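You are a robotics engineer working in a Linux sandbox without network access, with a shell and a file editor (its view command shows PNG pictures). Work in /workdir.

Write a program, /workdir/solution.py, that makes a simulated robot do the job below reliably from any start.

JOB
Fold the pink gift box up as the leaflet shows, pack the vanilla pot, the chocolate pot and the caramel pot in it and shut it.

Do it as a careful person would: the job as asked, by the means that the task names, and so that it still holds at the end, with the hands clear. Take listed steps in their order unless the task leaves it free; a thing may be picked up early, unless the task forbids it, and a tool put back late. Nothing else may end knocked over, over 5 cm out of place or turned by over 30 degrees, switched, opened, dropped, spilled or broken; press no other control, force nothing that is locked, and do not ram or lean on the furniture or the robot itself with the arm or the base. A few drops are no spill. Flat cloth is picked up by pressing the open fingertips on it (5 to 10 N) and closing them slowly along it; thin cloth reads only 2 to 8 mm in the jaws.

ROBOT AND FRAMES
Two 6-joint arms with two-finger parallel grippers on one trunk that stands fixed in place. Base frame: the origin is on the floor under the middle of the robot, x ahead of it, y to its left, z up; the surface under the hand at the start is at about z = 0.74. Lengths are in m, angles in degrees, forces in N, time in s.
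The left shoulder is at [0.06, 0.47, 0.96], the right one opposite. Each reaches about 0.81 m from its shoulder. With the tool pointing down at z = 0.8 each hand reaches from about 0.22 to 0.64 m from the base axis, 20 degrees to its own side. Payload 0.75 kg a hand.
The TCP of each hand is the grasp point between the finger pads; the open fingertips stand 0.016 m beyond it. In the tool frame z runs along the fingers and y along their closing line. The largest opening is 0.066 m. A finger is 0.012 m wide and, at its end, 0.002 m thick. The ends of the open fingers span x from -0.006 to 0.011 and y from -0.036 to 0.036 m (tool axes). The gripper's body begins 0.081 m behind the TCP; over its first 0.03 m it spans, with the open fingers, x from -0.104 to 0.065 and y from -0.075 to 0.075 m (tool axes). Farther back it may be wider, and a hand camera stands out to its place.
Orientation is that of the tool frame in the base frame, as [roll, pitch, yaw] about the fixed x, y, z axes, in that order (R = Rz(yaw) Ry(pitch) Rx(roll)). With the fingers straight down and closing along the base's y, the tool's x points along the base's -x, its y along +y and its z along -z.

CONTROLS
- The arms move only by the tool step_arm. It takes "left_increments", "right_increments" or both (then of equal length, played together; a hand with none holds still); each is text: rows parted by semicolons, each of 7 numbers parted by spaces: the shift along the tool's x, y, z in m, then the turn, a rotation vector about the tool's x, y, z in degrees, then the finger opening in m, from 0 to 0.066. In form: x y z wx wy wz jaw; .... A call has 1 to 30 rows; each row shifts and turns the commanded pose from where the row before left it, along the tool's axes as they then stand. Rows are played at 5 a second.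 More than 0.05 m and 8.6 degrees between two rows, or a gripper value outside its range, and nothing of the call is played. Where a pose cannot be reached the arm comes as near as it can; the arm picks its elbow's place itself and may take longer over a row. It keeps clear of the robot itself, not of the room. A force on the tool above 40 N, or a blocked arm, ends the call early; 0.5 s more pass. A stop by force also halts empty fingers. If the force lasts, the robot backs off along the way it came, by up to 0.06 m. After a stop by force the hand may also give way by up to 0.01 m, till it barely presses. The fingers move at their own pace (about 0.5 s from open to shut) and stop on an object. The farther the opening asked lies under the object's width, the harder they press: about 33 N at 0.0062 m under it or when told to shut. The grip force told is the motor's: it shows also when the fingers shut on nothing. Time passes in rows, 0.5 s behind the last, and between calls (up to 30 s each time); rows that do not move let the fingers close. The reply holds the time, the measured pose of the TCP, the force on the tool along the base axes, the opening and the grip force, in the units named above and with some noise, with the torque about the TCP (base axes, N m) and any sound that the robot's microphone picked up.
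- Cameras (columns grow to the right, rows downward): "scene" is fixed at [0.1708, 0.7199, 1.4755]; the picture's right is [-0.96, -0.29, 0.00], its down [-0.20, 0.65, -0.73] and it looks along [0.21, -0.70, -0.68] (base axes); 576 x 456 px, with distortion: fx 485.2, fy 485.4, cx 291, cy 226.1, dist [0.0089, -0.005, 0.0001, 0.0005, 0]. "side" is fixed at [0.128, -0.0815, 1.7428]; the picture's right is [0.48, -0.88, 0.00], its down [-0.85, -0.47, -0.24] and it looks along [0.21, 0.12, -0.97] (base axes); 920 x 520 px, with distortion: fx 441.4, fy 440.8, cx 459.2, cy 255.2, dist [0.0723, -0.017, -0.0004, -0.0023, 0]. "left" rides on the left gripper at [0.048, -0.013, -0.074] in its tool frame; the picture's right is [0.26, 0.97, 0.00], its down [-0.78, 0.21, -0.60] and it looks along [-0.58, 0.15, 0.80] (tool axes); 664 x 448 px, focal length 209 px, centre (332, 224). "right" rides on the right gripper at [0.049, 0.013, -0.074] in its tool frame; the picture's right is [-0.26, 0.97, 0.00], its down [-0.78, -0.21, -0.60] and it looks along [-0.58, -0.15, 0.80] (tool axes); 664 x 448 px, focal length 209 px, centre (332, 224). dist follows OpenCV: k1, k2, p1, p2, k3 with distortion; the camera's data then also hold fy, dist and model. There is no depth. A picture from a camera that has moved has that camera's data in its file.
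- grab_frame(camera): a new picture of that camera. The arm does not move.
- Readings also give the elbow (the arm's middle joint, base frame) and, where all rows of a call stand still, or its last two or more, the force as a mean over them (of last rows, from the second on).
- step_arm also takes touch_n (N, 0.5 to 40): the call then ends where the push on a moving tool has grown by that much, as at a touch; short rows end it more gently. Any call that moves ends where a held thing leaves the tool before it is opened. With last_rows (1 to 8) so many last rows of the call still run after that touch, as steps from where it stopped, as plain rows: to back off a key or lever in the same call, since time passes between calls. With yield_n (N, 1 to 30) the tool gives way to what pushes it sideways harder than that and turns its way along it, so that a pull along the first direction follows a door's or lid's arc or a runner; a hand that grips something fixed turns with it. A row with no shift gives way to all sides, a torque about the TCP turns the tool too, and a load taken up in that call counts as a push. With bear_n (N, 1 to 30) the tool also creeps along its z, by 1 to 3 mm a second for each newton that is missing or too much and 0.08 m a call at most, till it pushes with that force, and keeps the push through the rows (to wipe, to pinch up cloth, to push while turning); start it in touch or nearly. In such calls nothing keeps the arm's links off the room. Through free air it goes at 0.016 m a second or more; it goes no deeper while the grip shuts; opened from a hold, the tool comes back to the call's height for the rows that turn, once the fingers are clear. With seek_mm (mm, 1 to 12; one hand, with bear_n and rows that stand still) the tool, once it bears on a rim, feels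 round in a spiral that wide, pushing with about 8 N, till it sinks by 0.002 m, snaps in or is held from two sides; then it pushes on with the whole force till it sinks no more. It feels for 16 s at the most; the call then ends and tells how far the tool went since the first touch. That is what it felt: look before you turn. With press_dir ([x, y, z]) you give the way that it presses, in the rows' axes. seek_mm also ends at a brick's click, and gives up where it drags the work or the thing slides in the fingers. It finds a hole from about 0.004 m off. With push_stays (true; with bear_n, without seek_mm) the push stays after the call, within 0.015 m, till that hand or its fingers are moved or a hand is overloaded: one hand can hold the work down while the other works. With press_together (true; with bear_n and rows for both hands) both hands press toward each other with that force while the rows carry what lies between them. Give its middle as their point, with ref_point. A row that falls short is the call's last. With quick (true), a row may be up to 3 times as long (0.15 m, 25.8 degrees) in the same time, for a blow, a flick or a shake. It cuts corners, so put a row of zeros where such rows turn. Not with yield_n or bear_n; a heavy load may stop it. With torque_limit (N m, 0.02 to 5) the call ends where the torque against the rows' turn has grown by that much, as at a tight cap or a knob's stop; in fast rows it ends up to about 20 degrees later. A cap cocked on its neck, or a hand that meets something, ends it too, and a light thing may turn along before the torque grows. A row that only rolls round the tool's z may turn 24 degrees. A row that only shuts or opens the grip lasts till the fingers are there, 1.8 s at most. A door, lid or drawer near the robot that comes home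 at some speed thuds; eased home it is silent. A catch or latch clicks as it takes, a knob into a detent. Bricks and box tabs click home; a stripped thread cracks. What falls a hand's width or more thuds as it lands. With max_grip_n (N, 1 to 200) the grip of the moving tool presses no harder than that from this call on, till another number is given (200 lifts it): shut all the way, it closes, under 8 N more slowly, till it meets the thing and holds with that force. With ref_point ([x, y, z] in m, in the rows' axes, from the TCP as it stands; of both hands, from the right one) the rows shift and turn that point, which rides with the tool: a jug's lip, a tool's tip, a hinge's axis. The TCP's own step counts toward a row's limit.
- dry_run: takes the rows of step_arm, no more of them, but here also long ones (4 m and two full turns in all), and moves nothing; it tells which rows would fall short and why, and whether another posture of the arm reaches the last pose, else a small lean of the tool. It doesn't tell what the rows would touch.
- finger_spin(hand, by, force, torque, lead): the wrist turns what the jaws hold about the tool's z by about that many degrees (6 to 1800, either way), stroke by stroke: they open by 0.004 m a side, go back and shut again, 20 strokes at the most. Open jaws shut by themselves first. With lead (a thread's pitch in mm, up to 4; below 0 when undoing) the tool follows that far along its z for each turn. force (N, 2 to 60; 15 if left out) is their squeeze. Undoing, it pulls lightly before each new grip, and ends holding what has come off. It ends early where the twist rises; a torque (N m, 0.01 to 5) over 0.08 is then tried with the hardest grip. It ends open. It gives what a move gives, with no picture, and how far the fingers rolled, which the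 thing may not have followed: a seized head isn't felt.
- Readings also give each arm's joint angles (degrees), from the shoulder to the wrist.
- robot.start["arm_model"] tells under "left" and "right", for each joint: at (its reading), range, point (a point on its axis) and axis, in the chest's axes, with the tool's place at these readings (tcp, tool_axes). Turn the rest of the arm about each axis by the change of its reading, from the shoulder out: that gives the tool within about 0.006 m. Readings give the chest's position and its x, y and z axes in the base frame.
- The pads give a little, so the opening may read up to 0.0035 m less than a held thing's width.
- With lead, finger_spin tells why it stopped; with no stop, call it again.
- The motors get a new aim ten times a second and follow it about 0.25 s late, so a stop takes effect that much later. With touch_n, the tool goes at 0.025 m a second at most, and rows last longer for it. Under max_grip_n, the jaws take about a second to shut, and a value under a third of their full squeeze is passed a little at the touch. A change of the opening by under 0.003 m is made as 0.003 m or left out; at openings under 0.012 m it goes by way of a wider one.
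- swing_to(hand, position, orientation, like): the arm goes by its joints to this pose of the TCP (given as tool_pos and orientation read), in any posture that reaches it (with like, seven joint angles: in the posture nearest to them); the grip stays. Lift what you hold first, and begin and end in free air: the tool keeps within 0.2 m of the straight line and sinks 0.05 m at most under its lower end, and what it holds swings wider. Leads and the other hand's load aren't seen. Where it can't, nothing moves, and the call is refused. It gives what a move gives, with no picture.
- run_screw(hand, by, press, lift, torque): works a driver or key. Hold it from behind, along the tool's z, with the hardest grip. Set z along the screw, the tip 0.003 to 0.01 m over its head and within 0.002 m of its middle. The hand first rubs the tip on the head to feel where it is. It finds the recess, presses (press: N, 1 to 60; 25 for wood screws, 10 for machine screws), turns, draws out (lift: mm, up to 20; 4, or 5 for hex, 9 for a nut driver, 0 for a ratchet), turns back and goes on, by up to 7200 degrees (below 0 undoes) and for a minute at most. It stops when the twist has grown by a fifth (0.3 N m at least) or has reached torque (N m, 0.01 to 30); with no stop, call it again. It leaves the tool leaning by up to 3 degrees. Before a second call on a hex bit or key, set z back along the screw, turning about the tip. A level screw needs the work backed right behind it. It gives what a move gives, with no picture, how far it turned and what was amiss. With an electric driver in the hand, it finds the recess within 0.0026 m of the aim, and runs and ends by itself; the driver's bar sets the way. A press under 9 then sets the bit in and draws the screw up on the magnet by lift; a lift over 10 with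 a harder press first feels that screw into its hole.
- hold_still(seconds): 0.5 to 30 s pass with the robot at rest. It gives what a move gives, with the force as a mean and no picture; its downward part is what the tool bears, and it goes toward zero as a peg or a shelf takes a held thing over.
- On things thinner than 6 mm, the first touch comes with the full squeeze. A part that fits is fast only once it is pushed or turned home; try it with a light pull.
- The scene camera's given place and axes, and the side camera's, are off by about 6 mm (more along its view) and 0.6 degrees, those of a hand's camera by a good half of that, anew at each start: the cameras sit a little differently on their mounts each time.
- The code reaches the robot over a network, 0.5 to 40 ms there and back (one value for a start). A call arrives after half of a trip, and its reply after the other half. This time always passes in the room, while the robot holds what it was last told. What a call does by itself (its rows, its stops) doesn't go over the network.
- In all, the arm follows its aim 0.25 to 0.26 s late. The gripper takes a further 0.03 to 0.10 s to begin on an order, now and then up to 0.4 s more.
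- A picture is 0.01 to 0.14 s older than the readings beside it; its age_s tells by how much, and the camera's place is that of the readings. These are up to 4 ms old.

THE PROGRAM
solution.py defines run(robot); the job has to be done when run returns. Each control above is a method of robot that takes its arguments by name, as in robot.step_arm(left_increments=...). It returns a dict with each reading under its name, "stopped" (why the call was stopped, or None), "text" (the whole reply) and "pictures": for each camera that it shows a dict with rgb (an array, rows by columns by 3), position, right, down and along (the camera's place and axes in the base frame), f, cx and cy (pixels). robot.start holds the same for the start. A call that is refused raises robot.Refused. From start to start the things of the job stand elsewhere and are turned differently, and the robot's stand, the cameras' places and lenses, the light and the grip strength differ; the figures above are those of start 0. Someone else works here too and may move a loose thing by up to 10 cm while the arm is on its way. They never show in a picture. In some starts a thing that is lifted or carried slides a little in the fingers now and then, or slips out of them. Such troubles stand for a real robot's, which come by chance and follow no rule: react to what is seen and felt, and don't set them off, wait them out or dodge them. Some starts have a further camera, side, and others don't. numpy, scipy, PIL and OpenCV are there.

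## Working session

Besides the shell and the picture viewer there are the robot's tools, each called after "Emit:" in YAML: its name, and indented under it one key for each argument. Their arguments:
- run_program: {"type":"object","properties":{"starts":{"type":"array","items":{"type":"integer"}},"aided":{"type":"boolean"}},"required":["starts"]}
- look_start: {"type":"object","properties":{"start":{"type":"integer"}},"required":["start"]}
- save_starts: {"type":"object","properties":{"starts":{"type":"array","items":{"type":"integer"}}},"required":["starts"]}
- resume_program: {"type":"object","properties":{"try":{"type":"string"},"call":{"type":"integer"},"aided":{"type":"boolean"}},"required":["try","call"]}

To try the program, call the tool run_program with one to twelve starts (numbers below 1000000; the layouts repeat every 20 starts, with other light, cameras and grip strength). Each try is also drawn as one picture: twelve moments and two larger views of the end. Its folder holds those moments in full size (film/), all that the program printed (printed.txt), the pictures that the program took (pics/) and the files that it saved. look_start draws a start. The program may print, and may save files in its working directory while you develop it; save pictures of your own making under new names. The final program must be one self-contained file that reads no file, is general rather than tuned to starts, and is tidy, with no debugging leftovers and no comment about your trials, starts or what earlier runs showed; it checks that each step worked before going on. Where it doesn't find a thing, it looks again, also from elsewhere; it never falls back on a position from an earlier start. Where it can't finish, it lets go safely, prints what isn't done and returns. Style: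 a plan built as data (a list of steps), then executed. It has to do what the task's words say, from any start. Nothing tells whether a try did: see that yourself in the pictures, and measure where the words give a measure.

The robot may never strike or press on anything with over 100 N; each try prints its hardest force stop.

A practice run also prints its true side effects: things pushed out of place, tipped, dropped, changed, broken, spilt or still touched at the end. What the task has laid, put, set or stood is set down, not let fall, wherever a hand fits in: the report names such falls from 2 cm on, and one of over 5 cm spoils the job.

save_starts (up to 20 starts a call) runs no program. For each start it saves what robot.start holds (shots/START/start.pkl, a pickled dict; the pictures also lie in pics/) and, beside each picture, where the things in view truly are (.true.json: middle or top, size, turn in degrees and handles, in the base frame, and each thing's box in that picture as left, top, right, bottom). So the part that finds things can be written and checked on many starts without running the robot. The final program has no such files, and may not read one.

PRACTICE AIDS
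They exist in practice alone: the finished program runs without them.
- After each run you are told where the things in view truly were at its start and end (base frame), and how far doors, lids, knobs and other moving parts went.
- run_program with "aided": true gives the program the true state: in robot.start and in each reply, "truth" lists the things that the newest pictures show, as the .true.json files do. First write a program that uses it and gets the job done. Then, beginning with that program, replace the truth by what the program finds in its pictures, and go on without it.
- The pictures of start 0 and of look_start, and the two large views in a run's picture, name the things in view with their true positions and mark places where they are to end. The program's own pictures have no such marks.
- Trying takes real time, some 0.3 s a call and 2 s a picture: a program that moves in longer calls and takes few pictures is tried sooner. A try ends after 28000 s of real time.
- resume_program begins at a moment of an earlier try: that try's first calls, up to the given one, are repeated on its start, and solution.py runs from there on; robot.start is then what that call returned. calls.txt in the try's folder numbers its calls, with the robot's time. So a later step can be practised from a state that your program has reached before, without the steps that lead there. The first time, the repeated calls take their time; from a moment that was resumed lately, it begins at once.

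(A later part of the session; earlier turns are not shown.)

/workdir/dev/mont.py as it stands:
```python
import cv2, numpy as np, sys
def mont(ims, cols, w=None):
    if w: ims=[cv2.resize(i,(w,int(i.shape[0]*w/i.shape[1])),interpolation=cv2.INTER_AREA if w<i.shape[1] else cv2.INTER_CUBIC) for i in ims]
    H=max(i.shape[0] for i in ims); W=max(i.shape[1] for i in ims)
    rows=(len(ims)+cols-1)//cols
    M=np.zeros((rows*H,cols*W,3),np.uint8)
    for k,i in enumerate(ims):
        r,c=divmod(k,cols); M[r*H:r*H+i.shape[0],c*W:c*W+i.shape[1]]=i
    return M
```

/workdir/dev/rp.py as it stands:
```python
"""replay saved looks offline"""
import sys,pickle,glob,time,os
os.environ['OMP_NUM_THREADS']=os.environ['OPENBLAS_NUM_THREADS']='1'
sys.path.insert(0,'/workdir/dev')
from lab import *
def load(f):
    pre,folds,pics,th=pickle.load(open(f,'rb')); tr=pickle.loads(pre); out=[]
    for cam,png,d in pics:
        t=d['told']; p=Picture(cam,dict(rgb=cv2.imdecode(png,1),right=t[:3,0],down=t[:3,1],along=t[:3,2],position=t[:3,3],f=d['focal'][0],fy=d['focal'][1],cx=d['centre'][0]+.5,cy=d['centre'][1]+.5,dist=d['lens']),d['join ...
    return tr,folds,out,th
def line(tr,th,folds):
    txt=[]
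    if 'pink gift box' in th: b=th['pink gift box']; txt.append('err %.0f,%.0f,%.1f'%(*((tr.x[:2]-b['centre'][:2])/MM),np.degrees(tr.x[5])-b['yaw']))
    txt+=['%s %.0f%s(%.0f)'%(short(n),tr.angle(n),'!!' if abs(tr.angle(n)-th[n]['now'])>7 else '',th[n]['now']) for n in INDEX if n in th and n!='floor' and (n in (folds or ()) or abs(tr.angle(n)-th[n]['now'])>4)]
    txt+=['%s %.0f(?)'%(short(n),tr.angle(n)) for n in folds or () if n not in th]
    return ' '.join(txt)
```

```bash
cd /workdir; cat dev/lab.py; cat dev/sub.py; cat dev/sm.sh; cat dev/st.sh; cat dev/fk.py; ls dev | head -150; df -h /workdir; nproc
```

```text
"""Debug harness: logs estimate against truth, marks step boundaries, resumes. The program itself never sees the truth."""
import sys,pickle,glob,time,traceback,os
sys.path.insert(0,'/workdir/src')
import p9_plan as P
from p9_plan import *
np.set_printoptions(suppress=True,linewidth=220,precision=1)
def tname(n): return n.replace('pink gift box ','').replace(' flap','').replace('wall top','top').replace('lid wing','wing').replace(' wall','')
def short(n): return {'front':'F','back':'B','lid':'L','tuck':'T'}.get(n) or ''.join(w[0] for w in n.split())
def overlay(tr,p):
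    im=np.clip((p.rgb[...,::-1]/255.)**.8*255,0,255).astype(np.uint8).copy()
    if p.clear is None: p.clear=tr.clear_view(p)
    e=cv2.Canny((p.clear*255).astype(np.uint8),50,100)>0; im[e]=(0,160,255)
    point,pixel,across,panel,on=tr.rims_in_view(p)
    for q,o in zip(pixel,on): cv2.circle(im,tuple(int(round(a*16)) for a in q),12,(255,255,0) if o else (0,255,0),-1,cv2.LINE_AA,4)
    return cv2.rotate(im,cv2.ROTATE_180) if p.camera in HANDS else im
class Spy:
    def __init__(s,robot): s.r=robot; s.start=robot.start; s.Refused=robot.Refused; s.n=0; s.th={}; s.shown={}; s.seen=[]; s.note(robot.start)
    def note(s,r):
        if 'truth' in r: s.seen=[]
        for t in r.get('truth',[]): n=tname(t['name']); s.th[n]=t; s.seen.append(n)
    def __getattr__(s,k):
        f=getattr(s.r,k)
        def g(**kw):
            try: r=f(**kw)
            except s.Refused as e: s.n+=1; say(s.n,'REFUSED',k,str(e)[:150]); raise
            s.n+=1; s.note(r)
            extra=[l for l in r['text'].split('\n') if not l.startswith(('clock','left','right','chest','stops so'))]
            if extra and k!='grab_frame': say(s.n,'TEXT',[e[:130] for e in extra])
            return r
        return g
    def news(s):
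        out=[]; b=s.th.get('pink gift box')
        if b:
            v=np.r_[np.array(b['centre'])*1000,b['yaw'],b['tilt']]
            if np.abs(v-s.shown.get('box',0)).max()>1.5: s.shown['box']=v; out.append('box %d,%d,%d %d t%d'%tuple(v.round()))
        for n in sorted(s.th):
            t=s.th[n]
            if 'now' in t and abs(t['now']-s.shown.get(n,0))>1.5: s.shown[n]=t['now']; out.append('%s=%.0f'%(short(n),t['now']))
            if n.endswith(' pot'):
                v=np.r_[np.array(t['centre'])*1000,t['tilt']]
                if np.abs(v-s.shown.get(n,0)).max()>2.5: s.shown[n]=v; out.append(n[:3]+' %d,%d,%d t%d'%tuple(v.round()))
        return ' '.join(out)
OUT=[None]
def say(*a): print(*a,file=OUT[0])
def caller():
    for f in traceback.extract_stack()[::-1]:
        if any(k in f.filename for k in('p5_','p6_','p7_','p8_','p9_')): return '%s:%d'%(f.name,f.lineno)
    return ''
class Lab(Worker):
    def play(s,paths,free=False,**kw):
        try: Worker.play(s,paths,free,**kw)
        finally:
            D=s.tracker.desk(); txt=[]
            for h in paths:
                a=s.arms[h]; g=inv(D)@s.tracker.tool(h,paths[h][-1][0])@TIP; t=inv(D)@s.tip(h); Q=np.degrees([p[0] for p in paths[h]])
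                txt.append(h[0]+' %.0f,%.0f,%.0f'%tuple(g[:3,3]/MM)+' e%.1f,%.1f,%.1f'%tuple((t-g)[:3,3]/MM)+' j%.1f/%.0f'%(a.width/MM,a.grip)+(' F%.0f,%.0f,%.0f'%tuple(D[:3,:3].T@a.force) if a.push.any() else '')+(' q5=%.0f'%Q[:,4].min() if Q[:,4].min()<12 else '')+(' q3=%.0f'%Q[:,2].min() if Q[:,2].min()<27 else ''))
            say(s.robot.n,caller(),*txt,'|',s.robot.news())
    def straight_path(s,*a,**k):
        path,miss=Worker.straight_path(s,*a,**k)
        if miss>.001: say('MISS %.1f'%(miss/MM),caller())
        return path,miss
    def picture(s,c):
        p=Worker.picture(s,c); p.n=s.robot.n; s.fresh.append(p); return p
    def look(s,*cams,folds=()):
        s.fresh=[]; pre=pickle.dumps(s.tracker); r=Worker.look(s,*cams,folds=folds); s.report(pre,folds); return r
    def report(s,pre=None,folds=None):
        tr=s.tracker; th=s.robot.th; txt=[]
        for p in s.fresh: cv2.imwrite('ov_%03d_%s.jpg'%(p.n,p.camera),overlay(tr,p)); txt.append('%s %d/%d'%(p.camera[0],p.matches[:,1].sum(),len(p.matches)))
        if pre: pickle.dump((pre,folds,[(p.camera,cv2.imencode('.png',p.rgb)[1],{k:getattr(p,k) for k in('joints','jaws','told','focal','centre','lens')}) for p in s.fresh],{n:th[n] for n in s.robot.seen}),open('look_%03d.pkl'%s.robot.n,'wb'))
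        if 'pink gift box' in th:
            b=th['pink gift box']; txt.append('err %.0f,%.0f,%.1f'%(*((tr.x[:2]-b['centre'][:2])/MM),np.degrees(tr.x[5])-b['yaw']))
            txt+=['%s %.0f%s(%.0f)'%(short(n),tr.angle(n),'!!' if abs(tr.angle(n)-th[n]['now'])>7 else '',th[n]['now']) for n in INDEX if n in th and n!='floor' and (n in (folds or ()) or (n in s.robot.seen and abs(tr.angle(n)-th[n]['now'])>4))]
        else: txt+=['box %.0f,%.0f,%.0f'%(*(tr.x[:2]/MM),np.degrees(tr.x[5]))]+['%s %.0f'%(short(n),tr.angle(n)) for n in folds or ()]
        say(s.robot.n,'look',caller(),*txt,'|',s.robot.news()); s.fresh=[]
def main(robot,resume=None,last=None,first=None,extra=None):
    OUT[0]=open('out.txt','w',buffering=1); spy=Spy(robot); states={}; Lab.fresh=[]; P.print=lambda *a:(say('>>',*a),print(*a))
    if resume:
        states=pickle.load(open(glob.glob(f'/workdir/runs/{resume[0]}*/states.pkl')[0],'rb')); st,th,k=pickle.loads(states[resume[1]])
        job=Lab.__new__(Lab); job.__dict__.update(st); job.robot=spy; job.reply=robot.start; spy.n=resume[1]; spy.th={**th,**spy.th}; states={c:v for c,v in states.items() if c<=resume[1]}
    else: job=Lab(spy); k=0
    if first is not None: k=first
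    if extra: return extra(job)
    for i in range(k,len(PLAN) if last is None else last+1):
        step=PLAN[i]; states[spy.n]=pickle.dumps(({a:v for a,v in job.__dict__.items() if a not in('robot','reply','fresh')},spy.th,i)); pickle.dump(states,open('states.pkl','wb'))
        say('== STEP',i,step.text,'@',spy.n,time.strftime('%M:%S'))
        try: ok=carry_out(job,step)
        except Exception: say(traceback.format_exc()); return
        if job.fresh: job.report()
        if step.action in(find_pots,pack_pot): say('pots',*[n[:3]+' %.0f,%.0f,%.0f'%tuple((p-spy.th[n+' pot']['centre'])/MM-(0,0,21.5)) for n,p in job.tracker.pots.items() if n+' pot' in spy.th])
        if not ok: say('== FAILED',i,step.text); let_go(job); return
    states[spy.n]=pickle.dumps(({a:v for a,v in job.__dict__.items() if a not in('robot','reply','fresh')},spy.th,i+1)); pickle.dump(states,open('states.pkl','wb'))
    say('== END @',spy.n,time.strftime('%M:%S'))
def sub(f,a,b,n=1):
    f='/workdir/src/'+{'1':'p1_model','2':'p2_vision','3':'p3_arm','4':'p4_worker','5':'p5_skills','6':'p6_ends','7':'p7_pots','8':'p8_lid','9':'p9_plan'}[str(f)]+'.py' if len(str(f))==1 else f
    s=open(f).read(); assert s.count(a)>=1,(f,a); assert n!=1 or s.count(a)==1,('many',f,a); open(f,'w').write(s.replace(a,b))
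#!/bin/bash
# summary of a run: sm.sh 091
for d in /workdir/runs/$1_*; do echo "--- $(basename $d) $(tail -1 $d/out.txt | cut -c1-100)"; awk '/== STEP/{st=$3} /^>>/{print "  ["st"]",last,substr($0,6,125)} /!!/{s=$0; n=gsub(/[a-zA-Z]+ -?[0-9]+!!\(-?[0-9]+\)/,"<&>",s); o=""; while(match(s,/<[^>]*>/)){o=o substr(s,RSTART,RLENGTH); s=substr(s,RSTART+RLENGTH)}; if(o!=po) print "  ["st"]",$1,o; po=o} /Error/{print} /^[0-9]/{last=$1}' $d/out.txt | head -${2:-14}; done
#!/bin/bash
# st.sh 091 start step [step2]
sed -n "/== STEP $3 /,/== STEP $((${4:-$3}+1)) /p" /workdir/runs/$1_start$2/out.txt | cut -c1-${W:-190} | sed 's/ | $//'
"""kinematic dry run of the plan: Python errors, reach, clearances"""
from rp import *
import lab,p7_pots,p5_skills,p6_ends
lab.OUT[0]=sys.stdout
st=pickle.load(open('/workdir/runs/090_start2/states.pkl','rb'))
class Fk(Worker):
    n=0; rows=0
    def play(s,paths,free=False,**kw):
        s.n+=1; N=max(map(len,paths.values())); s.rows+=N; worst=(1,0); gap={h:1 for h in paths}; txt=[]
        for i in range(N):
            for h,p in paths.items():
                q,j,f=p[min(i,len(p)-1)]; a=s.arms[h]; a.joints=a.aim=q; a.jaw=j; a.push=f; a.width=max(j,s.thick)
            T={h:s.tracker.tool(h,s.arms[h].joints) for h in HANDS}
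            for h in paths:
                o=OTHER[h]; pts=apply(T[o],np.vstack([(p[:,None]+p).reshape(-1,3)/2 for p in hand_parts(s.arms[o].width)]))
                z=T[h].copy(); z[2,3]+=1; worst=min(worst,(clearance(z,s.arms[h].width,pts+(0,0,1)),i))
                if not s.engaged[h]: gap[h]=min(gap[h],clearance(T[h],s.arms[h].width,s.tracker.faces()))
        for h in paths:
            Q=np.degrees([p[0] for p in paths[h]])
            if Q[:,4].min()<10: txt.append(h[0]+' q5=%.0f'%Q[:,4].min())
            if Q[:,2].min()<26: txt.append(h[0]+' q3=%.0f'%Q[:,2].min())
            if np.abs(Q[:,[3,5]]).max()>168: txt.append(h[0]+' q46=%.0f'%np.abs(Q[:,[3,5]]).max())
            if gap[h]<.005: txt.append(h[0]+' gap=%.0f'%(gap[h]/MM))
        if worst[0]<.012: txt.append('hands/base %.0f'%(worst[0]/MM))
        if txt: print('  ',caller(),N,*txt)
    thick=.001
    def straight_path(s,*a,**k):
        path,miss=Worker.straight_path(s,*a,**k)
        if miss>.001: print('   MISS %.1f'%(miss/MM),caller())
        return path,miss
    def wait(s,t): s.n+=1
    def anchor(s,h): print('   anchor',caller())
    def squeeze(s,h,j,**k): s.arms[h].jaw=j*MM; s.arms[h].width=.06
    def width(s,h):
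        c=caller()
        if c.startswith('pry'): return 58
        if c.startswith(('pick','pack')) and s.engaged[h]=='pot': return 48
        return s.arms[h].width/MM
    def look(s,*c,folds=()):
        s.n+=len(c)
        for n in folds: s.tracker.expect(n,folds[n],2)
def fake(call,first,last,shift=(0,0,0),pots=None,verbose=True):
    d,th,k=pickle.loads(st[call]); job=Fk.__new__(Fk); job.__dict__.update(d); job.tracker.x[:2]=np.add(FOLDING_PLACE,np.multiply(shift[:2],MM)); job.tracker.x[5]=np.radians(-90+shift[2])
    if pots: job.tracker.pots={n:np.r_[p,CAP_HEIGHTS[0]] for n,p in zip(POTS,pots)}
    p7_pots.sight_pot=lambda job,n:True; p7_pots.cap_near=lambda job,pic,place,r:place
    sd=p6_ends.__dict__.setdefault('_rs',p6_ends.roll_strip)
    def rs(job,*a): sd(job,*a); job.clicks+=1
    p6_ends.roll_strip=rs
    for i in range(first,last+1):
        step=PLAN[i]; print('STEP',i,step.text,job.n,job.rows)
        try: step.action(job,*step.arguments)
        except Trouble as e: print('   TROUBLE',e,[f.name+':%d'%f.lineno for f in traceback.extract_tb(e.__traceback__)][1:3])
    print('end',job.n,job.rows); return job
if __name__=='__main__':
    fake(6,int(sys.argv[1]),int(sys.argv[2]),tuple(map(float,sys.argv[3:6])) or (0,0,0))
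__pycache__
an1.py
an2.py
an3.py
an4.py
an5.py
box0.py
c1_model.py
c2_vision.py
c3_arm.py
cam.py
dbg.py
fing.py
fk.py
flat.png
kin.py
lab.py
last.sh
lib0.py
lib1.py
m_scene.png
mont.py
off.py
ov.py
r1.py
r2.py
r3.py
r4.py
rp.py
s2.py
s3.py
show.py
sk.py
sm.sh
st.sh
sub.py
t.png
t1.py
t2.png
t2.py
t3.py
t4.py
t5.py
test1.py
v1.py
Filesystem      Size  Used Avail Use% Mounted on
/dev/vda        252G  3.1G   79G   4% /
2
```

```bash
cd /workdir; dev/sm.sh 091 8; W=200 dev/st.sh 091 4 15 16 | head -80
```

```text
--- 091_start0 == FAILED 15 raise the right end wall
  [5] 63 start the left wing: not folded far enough: left wing
  [9] 128 <L -64!!(3)><lw 21!!(5)>
  [10] 140 fold in the left back ear: the right hand cannot reach there
  [15] 259 raise the right end wall: stopped in row 5 (left hand): the force on the tool passed its limit at 47 N (the readings are from
  [15] 264 <lbe 87!!(80)>
  [15] 267 <B 71!!(81)>
  [15] 270 raise the right end wall: the left hand missed the card
  [15] 276 <lbe 87!!(66)>
--- 091_start1 == FAILED 15 raise the right end wall
  [5] 64 start the left wing: not folded far enough: left wing
  [9] 131 <B 123!!(137)><L -56!!(3)><lw 23!!(5)>
  [10] 142 fold in the left back ear: the right hand cannot reach there
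  [15] 259 raise the right end wall: the left hand missed the card
  [15] 264 <lbe 85!!(65)>
  [15] 269 raise the right end wall: the left hand missed the card
  [15] 274 <lbe 85!!(64)>
  [15] 279 raise the right end wall: the left hand missed the card
--- 091_start2 == FAILED 10 fold in the left back ear
  [7] 93 start the right end: not folded far enough: right inner
  [9] 129 <L -55!!(2)><lw 19!!(5)>
  [10] 141 fold in the left back ear: the right hand cannot reach there
  [10] 146 fold in the left back ear: the right hand cannot reach there
  [10] 151 fold in the left back ear: the right hand cannot reach there
--- 091_start3 == FAILED 15 raise the right end wall
  [9] 132 <B 123!!(136)><L -38!!(1)><lw 20!!(5)>
  [15] 245 raise the right end wall: the left hand missed the card
  [15] 250 <lbe 85!!(68)>
  [15] 252 <lbe 86!!(68)>
  [15] 255 raise the right end wall: the left hand missed the card
  [15] 260 <lbe 86!!(67)>
  [15] 262 <lbe 85!!(67)>
  [15] 265 raise the right end wall: the left hand missed the card
--- 091_start4 == FAILED 16 lock the right end wall
  [3] 54 start the front wall: not folded far enough: front
  [3] 67 start the front wall: not folded far enough: front
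  [9] 162 <L -66!!(2)><lw 19!!(5)>
  [14] 290 stand the front wall upright: the left hand missed the card
  [15] 313 raise the right end wall: stopped in row 5 (left hand): the force on the tool passed its limit at 47 N (the readings are from
  [15] 321 <B 71!!(81)>
  [16] 427 <rt 46!!(71)><ri 101!!(78)>
  [16] 427 lock the right end wall: the tab has not clicked
--- 091_start5 == FAILED 10 fold in the left back ear
  [9] 116 <B 124!!(132)><L -52!!(-1)><lw 18!!(5)>
  [10] 133 <L -36!!(-29)>
  [10] 134 fold in the left back ear: the right hand cannot reach there
  [10] 148 fold in the left back ear: the right hand cannot reach there
  [10] 162 fold in the left back ear: the right hand cannot reach there
--- 091_start6 == FAILED 15 raise the right end wall
  [5] 64 start the left wing: not folded far enough: left wing
  [9] 131 <L -66!!(2)><lw 23!!(6)>
  [15] 254 raise the right end wall: the left hand missed the card
  [15] 259 <lbe 88!!(66)>
  [15] 264 raise the right end wall: the left hand missed the card
  [15] 271 <lbe 89!!(66)>
  [15] 274 raise the right end wall: the left hand missed the card
  [15] 279 <lbe 89!!(65)>
--- 091_start7 == FAILED 10 fold in the left back ear
  [3] 36 start the front wall: not folded far enough: front
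  [5] 76 start the left wing: not folded far enough: left wing
  [7] 120 start the right end: not folded far enough: right inner
  [9] 158 <B 122!!(41)><L -56!!(4)><lw 25!!(5)>
  [10] 169 fold in the left back ear: the right hand cannot reach there
  [10] 174 fold in the left back ear: the right hand cannot reach there
  [10] 179 fold in the left back ear: the right hand cannot reach there
== STEP 15 raise the right end wall @ 308 29:45
309 stand_wall:225 l -103,22,115 e-0.1,-0.3,-0.2 j66.0/0
310 look stand_wall:225 l 168/178 err -1,5,0.1
311 TEXT ['stopped in row 5 (left hand): the force on the tool passed its limit at 47 N (the readings are from after the stop); the commanded']
313 stand_wall:228 l -104,22,15 e8.9,-0.9,25.6 j29.9/0 | box 364,157,741 -96 t0 B=92
>>   raise the right end wall: stopped in row 5 (left hand): the force on the tool passed its limit at 47 N (the readings are from after the stop); the commanded pose is now the measured one
314 let_go:45 l -96,28,110 e3.9,-1.5,1.5 j46.0/0 | B=81 lbe=85 lfe=87
315 let_go:45 l -233,-40,161 e1.9,-1.6,2.0 j66.0/0
318 look carry_out:61 l 138/172 r 55/78 s 38/107 err -2,4,1.2 ro -0(0)
320 stand_wall:225 l -103,21,114 e2.0,-1.5,1.2 j66.0/0
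321 look stand_wall:225 l 143/165 err -1,5,0.9 B 71!!(81)
322 stand_wall:228 l -104,21,14 e-1.7,-0.8,1.8 j29.9/0 | box 370,156,741 -97 t0
323 stand_wall:228 l -103,21,14 e0.5,-1.7,-1.1 j29.9/0
324 stand_wall:229 l -104,21,14 e0.0,2.0,0.4 j0.9/29 | box 371,158,741 -97 t0 lbe=91
325 stand_wall:230 l -103,18,2 e0.8,6.1,10.5 j0.9/29 F0,3,15 | B=84 F=87
326 stand_wall:233 l -103,18,2 e0.7,6.3,10.0 j0.9/28 F-2,-1,39
327 raise_end:57 r 217,0,114 e1.4,-0.2,0.2 j66.0/0
328 look raise_end:57 r 114/142 err -5,4,1.6
329 raise_end:58 r 217,0,29 e-0.2,-0.3,-2.7 j29.9/0
330 raise_end:59 r 217,0,14 e-3.9,1.0,6.6 j29.0/0
331 raise_end:59 r 217,-0,14 e-4.4,1.3,5.0 j28.5/0
332 raise_end:61 r 184,0,40 e-4.0,-0.8,2.0 j1.2/29 | box 369,157,744 -97 t2 lo=2 ri=43 ro=8 rt=7
333 raise_end:66 r 116,-0,100 e3.9,0.6,-7.3 j0.9/29 | box 368,156,742 -97 t1 ri=16 ro=76 rt=-1
334 raise_end:68 l -66,-1,11 e-6.0,2.7,-0.7 j0.9/29 F-6,-3,4 r 157,-2,93 e7.7,3.9,-8.2 j0.9/29 F-2,2,-1 | box 354,127,741 -91 t0 lfe=88 ri=28 ro=62 rt=3
335 raise_end:69 l -109,23,9 e-0.5,-0.4,-0.0 j0.9/29 F-1,-1,22
337 raise_end:71 r 154,-0,84 e6.7,4.4,-3.9 j40.0/0 | ri=25 ro=35 rt=1
338 raise_end:72 r 169,-4,119 e2.6,0.8,-4.6 j55.9/0 | B=92
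339 raise_end:73 r 171,-3,114 e1.8,-1.3,-2.2 j66.0/0
341 look raise_end:73 r 85/109 s 187/191 err -3,3,0.8 ro 37(35) ri 23(25)
== STEP 16 lock the right end wall @ 341 31:36
342 roll_over:82 r 195,0,122 e4.1,3.7,-2.4 j0.0/22
344 roll_over:82 r 195,-0,122 e0.2,-0.5,-1.0 j0.0/22
345 roll_over:83 r 195,-0,72 e1.1,-0.6,-4.3 j0.0/23
346 roll_over:87 r 130,-0,90 e0.4,0.6,-1.6 j0.0/23 | ri=30 ro=62 rt=4
347 roll_over:87 r 112,-0,71 e0.2,1.0,0.4 j44.9/0 | ri=49 ro=72 rt=12
348 roll_over:87 r 93,0,53 e-0.1,0.9,1.5 j46.0/0 | ri=73 ro=84 rt=14
349 roll_over:87 r 88,-0,41 e-1.8,-0.7,3.6 j38.4/1 | ri=102 ro=90 rt=11
350 roll_over:88 r 92,-0,41 e-0.7,0.1,-0.0 j30.4/0 | rbe=92 ri=117
351 look roll_over:91 r 73/82 err -3,4,1.2 ri 123(117)
352 slide_down:99 r 103,-0,44 e-3.2,-0.0,0.2 j10.8/11 | rbe=90 ri=140 rt=20
353 slide_down:100 r 103,-0,44 e-0.9,-3.2,0.6 j5.7/16 | box 353,127,743 -91 t1 ri=130 rt=47
354 slide_down:102 r 103,-0,42 e0.4,-4.0,-5.2 j5.7/17 F-5,2,20 | box 353,127,741 -91 t0 ri=126 rt=54
355 slide_down:105 r 103,-0,41 e0.8,-6.5,-17.3 j5.5/16 F-14,7,19 | ri=124 rt=55
356 slide_down:105 r 103,-0,40 e0.9,-7.1,-17.7 j5.5/16 F-9,5,19
357 slide_down:105 r 103,-0,39 e1.2,-7.5,-18.2 j5.5/17 F-7,3,19 | ri=122 rt=58
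358 slide_down:105 r 103,-0,37 e1.5,-8.2,-18.7 j5.5/17 F-13,6,19
359 slide_down:105 r 103,-0,35 e1.5,-8.5,-17.9 j5.5/17 F-10,4,19 | ri=120 rt=60
360 roll_strip:116 r 98,-0,50 e2.4,-2.3,-5.3 j29.7/0 | ri=118 rt=48
361 roll_strip:118 r 98,-0,50 e0.1,1.1,3.0 j29.7/0
362 roll_strip:119 r 100,0,47 e2.0,4.3,3.9 j15.2/20 F0,1,23 | ri=103 ro=88
363 roll_strip:122 r 99,-0,45 e2.5,4.6,5.9 j12.0/29 F9,-5,12 | ri=108 rt=53
364 roll_strip:122 r 99,0,43 e1.5,5.0,7.5 j10.1/25 F11,-5,14 | ri=116 ro=90 rt=58
365 roll_strip:122 r 99,-0,42 e1.3,5.7,8.5 j9.2/22 F14,-8,25 | rt=60
366 roll_strip:122 r 100,-0,40 e0.9,6.5,8.9 j8.3/21 F10,-5,29 | rt=65
367 roll_strip:122 r 101,-0,39 e0.6,6.8,9.6 j7.1/22 F12,-5,24 | ri=114 rt=66
369 roll_strip:126 r 103,-0,45 e1.5,-2.7,-4.6 j30.1/0 | rt=62
370 slide_down:99 r 103,-0,44 e1.3,-0.4,-3.4 j8.5/1 | ri=121 rt=58
371 slide_down:100 r 103,-0,44 e-0.5,-1.4,0.9 j5.3/17 | box 353,127,743 -91 t1 ri=124 rt=56
372 slide_down:102 r 103,-0,42 e0.5,-1.8,-3.7 j5.5/18 F-1,-0,21 | box 353,127,741 -91 t0
373 slide_down:105 r 103,-0,41 e1.1,-3.5,-13.1 j5.5/18 F-0,1,19
374 slide_down:105 r 103,-0,40 e1.0,-4.0,-13.9 j5.5/18 F-1,0,20 | ri=121 rt=59
375 slide_down:105 r 103,-0,39 e1.3,-4.6,-14.6 j5.5/18 F-0,0,21
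376 slide_down:105 r 103,-0,37 e1.3,-4.9,-15.3 j5.5/18 F-13,7,20 | ri=118 rt=62
377 slide_down:105 r 103,-0,35 e1.4,-5.2,-13.9 j5.5/18 F-12,5,20 | ri=117 rt=63
378 roll_strip:116 r 98,-0,50 e1.2,-1.7,-3.3 j29.4/0 | ri=114 rt=53
379 roll_strip:118 r 98,-0,50 e1.4,-1.3,-3.0 j29.4/0
380 roll_strip:119 r 100,0,47 e1.3,1.5,1.0 j18.2/20 F3,-3,21 | ri=94 ro=88 rt=58
381 roll_strip:122 r 99,-0,45 e1.7,1.8,3.4 j14.5/21 F8,-4,8 | ri=99 rt=61
382 roll_strip:122 r 99,0,43 e1.6,2.6,4.1 j12.6/29 F6,-2,7 | ri=102 rt=67
383 roll_strip:122 r 99,-0,42 e1.5,3.3,5.2 j10.8/30 F15,-9,23 | ro=90 rt=74
384 roll_strip:122 r 100,-0,40 e1.4,3.7,6.3 j9.2/27 F14,-8,26
385 roll_strip:122 r 101,-0,39 e1.0,4.2,7.1 j7.6/22 F14,-8,23
387 roll_strip:126 r 103,-0,45 e0.0,-1.0,-1.8 j29.7/0 | ri=87 rt=71
388 slide_down:99 r 103,-0,44 e0.7,2.1,1.2 j9.0/1 | ri=106 rt=68
389 slide_down:100 r 103,-0,44 e-0.7,0.0,2.3 j5.5/17 | ri=115 rt=65
390 slide_down:102 r 103,-0,42 e-0.1,-1.8,-5.0 j6.0/16 F-5,3,18
391 slide_down:105 r 103,-0,41 e0.4,-5.9,-17.9 j5.7/16 F-13,8,17 | ri=113 rt=67
392 slide_down:105 r 103,-0,40 e0.6,-7.0,-19.3 j5.7/16 F-6,3,18 | ri=111 rt=69
393 slide_down:105 r 103,-0,39 e0.6,-7.3,-19.6 j5.7/16 F-4,2,18 | ri=110 rt=71
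394 slide_down:105 r 103,-0,37 e0.7,-8.1,-19.2 j5.7/16 F-12,5,18 | ri=108 rt=72
```

```bash
cd /workdir; ls runs | tail -30; cat dev/rp.py dev/ov.py; ls runs/091_start4 | head -20; cat runs/091_start4/out.txt | grep "== STEP"
```

```text
072_start6
073_start6
074_start6
075_start6
076_start6
077_start6
078_start6
079_start6
080_start6
081_start6
082_start6
083_start6
084_start6
085_start6
086_start6
087_start6
088_start6
089_start6
090_start0
090_start1
090_start2
090_start6
091_start0
091_start1
091_start2
091_start3
091_start4
091_start5
091_start6
091_start7
"""replay saved looks offline"""
import sys,pickle,glob,time,os
os.environ['OMP_NUM_THREADS']=os.environ['OPENBLAS_NUM_THREADS']='1'
sys.path.insert(0,'/workdir/dev')
from lab import *
def load(f):
    pre,folds,pics,th=pickle.load(open(f,'rb')); tr=pickle.loads(pre); out=[]
    for cam,png,d in pics:
        t=d['told']; p=Picture(cam,dict(rgb=cv2.imdecode(png,1),right=t[:3,0],down=t[:3,1],along=t[:3,2],position=t[:3,3],f=d['focal'][0],fy=d['focal'][1],cx=d['centre'][0]+.5,cy=d['centre'][1]+.5,dist=d['lens']),d['joints'],d['jaws']); out.append(p)
    return tr,folds,out,th
def line(tr,th,folds):
    txt=[]
    if 'pink gift box' in th: b=th['pink gift box']; txt.append('err %.0f,%.0f,%.1f'%(*((tr.x[:2]-b['centre'][:2])/MM),np.degrees(tr.x[5])-b['yaw']))
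    txt+=['%s %.0f%s(%.0f)'%(short(n),tr.angle(n),'!!' if abs(tr.angle(n)-th[n]['now'])>7 else '',th[n]['now']) for n in INDEX if n in th and n!='floor' and (n in (folds or ()) or abs(tr.angle(n)-th[n]['now'])>4)]
    txt+=['%s %.0f(?)'%(short(n),tr.angle(n)) for n in folds or () if n not in th]
    return ' '.join(txt)
import sys,glob,cv2,os
sys.path.insert(0,'/workdir/dev')
from mont import mont
# ov.py run cols width call...
run=glob.glob('/workdir/runs/'+sys.argv[1]+'*')[0]; ims=[]
for n in sys.argv[4:]:
    for f in sorted(glob.glob(run+'/ov_%03d_*.jpg'%int(n))):
        i=cv2.imread(f); cv2.putText(i,os.path.basename(f)[3:-4],(5,20),0,.6,(0,255,0),2); ims.append(i)
cv2.imwrite('/workdir/dev/t.png',mont(ims,int(sys.argv[2]),int(sys.argv[3])))
calls.txt
film
film.png
look_006.pkl
look_009.pkl
look_012.pkl
look_019.pkl
look_022.pkl
look_027.pkl
look_054.pkl
look_056.pkl
look_067.pkl
look_069.pkl
look_081.pkl
look_083.pkl
look_094.pkl
look_096.pkl
look_108.pkl
look_110.pkl
look_122.pkl
== STEP 0 find the blank @ 2 06:41
== STEP 1 find the pots @ 5 06:49
== STEP 2 slide the blank between the hands @ 6 06:54
== STEP 3 start the front wall @ 22 07:23
== STEP 4 raise the front wall @ 81 11:08
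== STEP 5 start the left wing @ 94 12:00
== STEP 6 start the left end @ 108 12:47
== STEP 7 start the right end @ 122 13:42
== STEP 8 lift the back wall @ 138 14:35
== STEP 9 raise the back wall @ 155 15:45
== STEP 10 fold in the left back ear @ 173 19:36
== STEP 11 fold in the left front ear @ 234 23:16
== STEP 12 fold in the right back ear @ 249 25:20
== STEP 13 fold in the right front ear @ 268 27:10
== STEP 14 stand the front wall upright @ 282 28:09
== STEP 15 raise the right end wall @ 308 29:45
== STEP 16 lock the right end wall @ 341 31:36
```

```bash
cd /workdir; W=200 dev/st.sh 091 2 9 | head -30; W=200 dev/st.sh 091 3 9 | head -30;  W=200 dev/st.sh 091 3 14 15 | head -30
```

```text
== STEP 9 raise the back wall @ 122 14:33
123 crease_back:164 l -153,146,95 e0.6,0.4,0.3 j60.1/0
124 look crease_back:164 l 133/146 err 2,0,-0.0
125 crease_back:167 l -84,105,54 e-0.3,-1.4,-0.0 j50.0/0 | L=1
126 crease_back:167 l -84,105,54 e-0.0,1.0,0.9 j50.0/0
127 crease_back:168 l -84,105,54 e0.3,0.8,1.0 j0.7/33 | lw=7
128 crease_back:169 l -84,25,63 e0.1,-8.9,-4.1 j0.7/32 F-2,1,5 | B=138
129 look crease_back:170 r 15/126 err 2,1,0.4 B 132(138) L -55!!(2) lw 19!!(5)
130 crease_back:173 r 103,-22,65 e-0.2,0.4,1.6 j15.8/0 | lbe=-2 L=-74 rbe=-2
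132 crease_back:173 r 340,-25,181 e0.4,0.7,0.7 j65.9/0
133 crease_back:174 l -84,4,48 e1.1,2.3,6.5 j0.7/33 | box 351,185,744 -93 t2 B=147 lbe=-10 lo=2 L=-61
135 crease_back:176 l -84,64,72 e0.5,0.8,2.3 j0.7/33 | box 356,185,742 -92 t1 B=94 lbe=-2 L=-44
136 crease_back:177 l -160,105,124 e-1.0,-0.4,-1.1 j16.9/0 | box 362,226,741 -82 t0 B=84 lo=-0 lw=13 L=-40
137 crease_back:180 l -161,104,123 e-0.2,-0.0,-0.2 j65.5/0 | B=81
140 look crease_back:180 l 203/238 s 183/235 r 78/82 err 2,-1,-0.4 B 81(81) L -40(-40)
== STEP 10 fold in the left back ear @ 140 18:35
== STEP 9 raise the back wall @ 125 14:23
126 crease_back:164 l -153,143,97 e2.4,0.5,0.5 j59.8/0 | L=1
127 look crease_back:164 l 97/111 err 3,2,-0.5
128 crease_back:167 l -84,103,55 e-0.9,0.1,-0.6 j50.0/0
129 crease_back:167 l -84,103,55 e0.2,-0.8,-0.8 j50.0/0
130 crease_back:168 l -84,103,55 e-0.3,-0.4,1.1 j1.0/22 | lw=6
131 crease_back:169 l -84,25,63 e-1.3,-9.0,-4.3 j1.0/22 F0,6,2 | B=136
132 look crease_back:170 r 22/111 err 5,1,0.4 B 123!!(136) L -38!!(1) lw 20!!(5)
133 crease_back:173 r 100,-23,65 e-0.6,-1.3,-0.5 j16.1/0 | box 347,175,741 -92 t0 L=-70 rt=1
135 crease_back:173 r 329,-34,180 e-0.5,-0.8,-0.6 j66.1/0
136 crease_back:174 l -84,4,48 e1.0,0.4,5.8 j1.0/22 | B=145 lbe=-7 L=-59
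138 crease_back:176 l -84,64,72 e-0.5,-1.2,0.8 j1.0/22 | box 348,177,741 -92 t0 B=89 lbe=-1 L=-38
139 crease_back:177 l -161,103,123 e-1.8,-1.9,-1.5 j17.1/0 | box 351,212,741 -84 t0 B=80 lw=12
140 crease_back:180 l -163,101,121 e-0.2,-0.2,-0.4 j66.1/0
143 look crease_back:180 l 180/227 s 275/328 r 109/116 err 2,1,0.4 B 80(80) L -38(-38)
== STEP 10 fold in the left back ear @ 143 18:05
== STEP 14 stand the front wall upright @ 225 24:43
226 stand_wall:224 r 322,-43,180 e-0.2,0.8,1.4 j66.1/0
227 stand_wall:225 l -72,-2,70 e-1.8,0.8,-1.6 j16.1/0 | box 342,172,741 -89 t0
229 stand_wall:225 l -104,-26,112 e0.0,1.0,-0.7 j65.5/0
230 look stand_wall:225 l 158/162 err 3,0,0.0
231 stand_wall:228 l -103,-26,37 e0.1,-0.1,1.5 j30.1/0
232 stand_wall:228 l -103,-26,37 e-0.4,-1.2,-1.7 j30.1/0
233 stand_wall:229 l -103,-26,37 e0.3,-0.0,0.2 j1.0/22 | box 343,170,741 -89 t0 lfe=90
234 stand_wall:230 l -104,-16,28 e-0.3,-2.1,1.3 j1.0/22 F-5,-9,15 | F=92
236 stand_wall:238 l -103,-18,31 e1.0,1.0,-0.0 j1.0/22 | box 344,168,741 -89 t0 F=89
237 stand_wall:239 l -102,-17,101 e0.1,1.1,-0.4 j17.1/0 | lfe=86
238 stand_wall:239 l -102,-16,100 e0.0,-0.0,0.4 j66.1/0
240 look stand_wall:239 l 123/133 s 277/302 err 2,2,-0.1 F 88(88) lfe 91(86)
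== STEP 15 raise the right end wall @ 240 25:56
241 stand_wall:225 l -103,22,115 e-0.1,1.4,1.4 j66.1/0
242 look stand_wall:225 l 151/160 err 3,1,-0.1 lfe 90(86)
243 stand_wall:228 l -104,22,15 e1.6,-0.0,-0.3 j30.1/0 | lbe=44
244 stand_wall:228 l -103,22,15 e-1.2,1.2,-0.9 j30.1/0 | box 344,170,741 -90 t0 lbe=42
245 stand_wall:229 l -104,22,15 e-0.1,-0.9,-0.6 j0.0/17 | lbe=62
>>   raise the right end wall: the left hand missed the card
246 let_go:45 l -103,30,84 e-3.4,0.1,-1.7 j16.1/0 | box 345,177,741 -90 t0 lbe=68
247 let_go:45 l -221,-34,160 e0.6,0.9,-0.3 j65.5/0
250 look carry_out:61 l 189/198 r 126/130 s 284/321 err 2,2,0.4 lbe 85!!(68) ro 1(0)
251 stand_wall:225 l -104,22,115 e-2.6,0.0,-1.7 j65.5/0
252 look stand_wall:225 l 143/147 err 2,1,0.3 lbe 86!!(68)
253 stand_wall:228 l -104,22,15 e2.7,-0.7,2.3 j30.1/0 | lbe=47
254 stand_wall:228 l -103,22,15 e-1.1,-0.4,0.2 j30.1/0 | lbe=44
255 stand_wall:229 l -104,22,15 e-0.5,1.4,-1.0 j0.0/17 | lbe=58
>>   raise the right end wall: the left hand missed the card
256 let_go:45 l -104,31,84 e-2.6,0.0,-2.6 j16.1/0 | box 345,186,741 -90 t0 lbe=67
```

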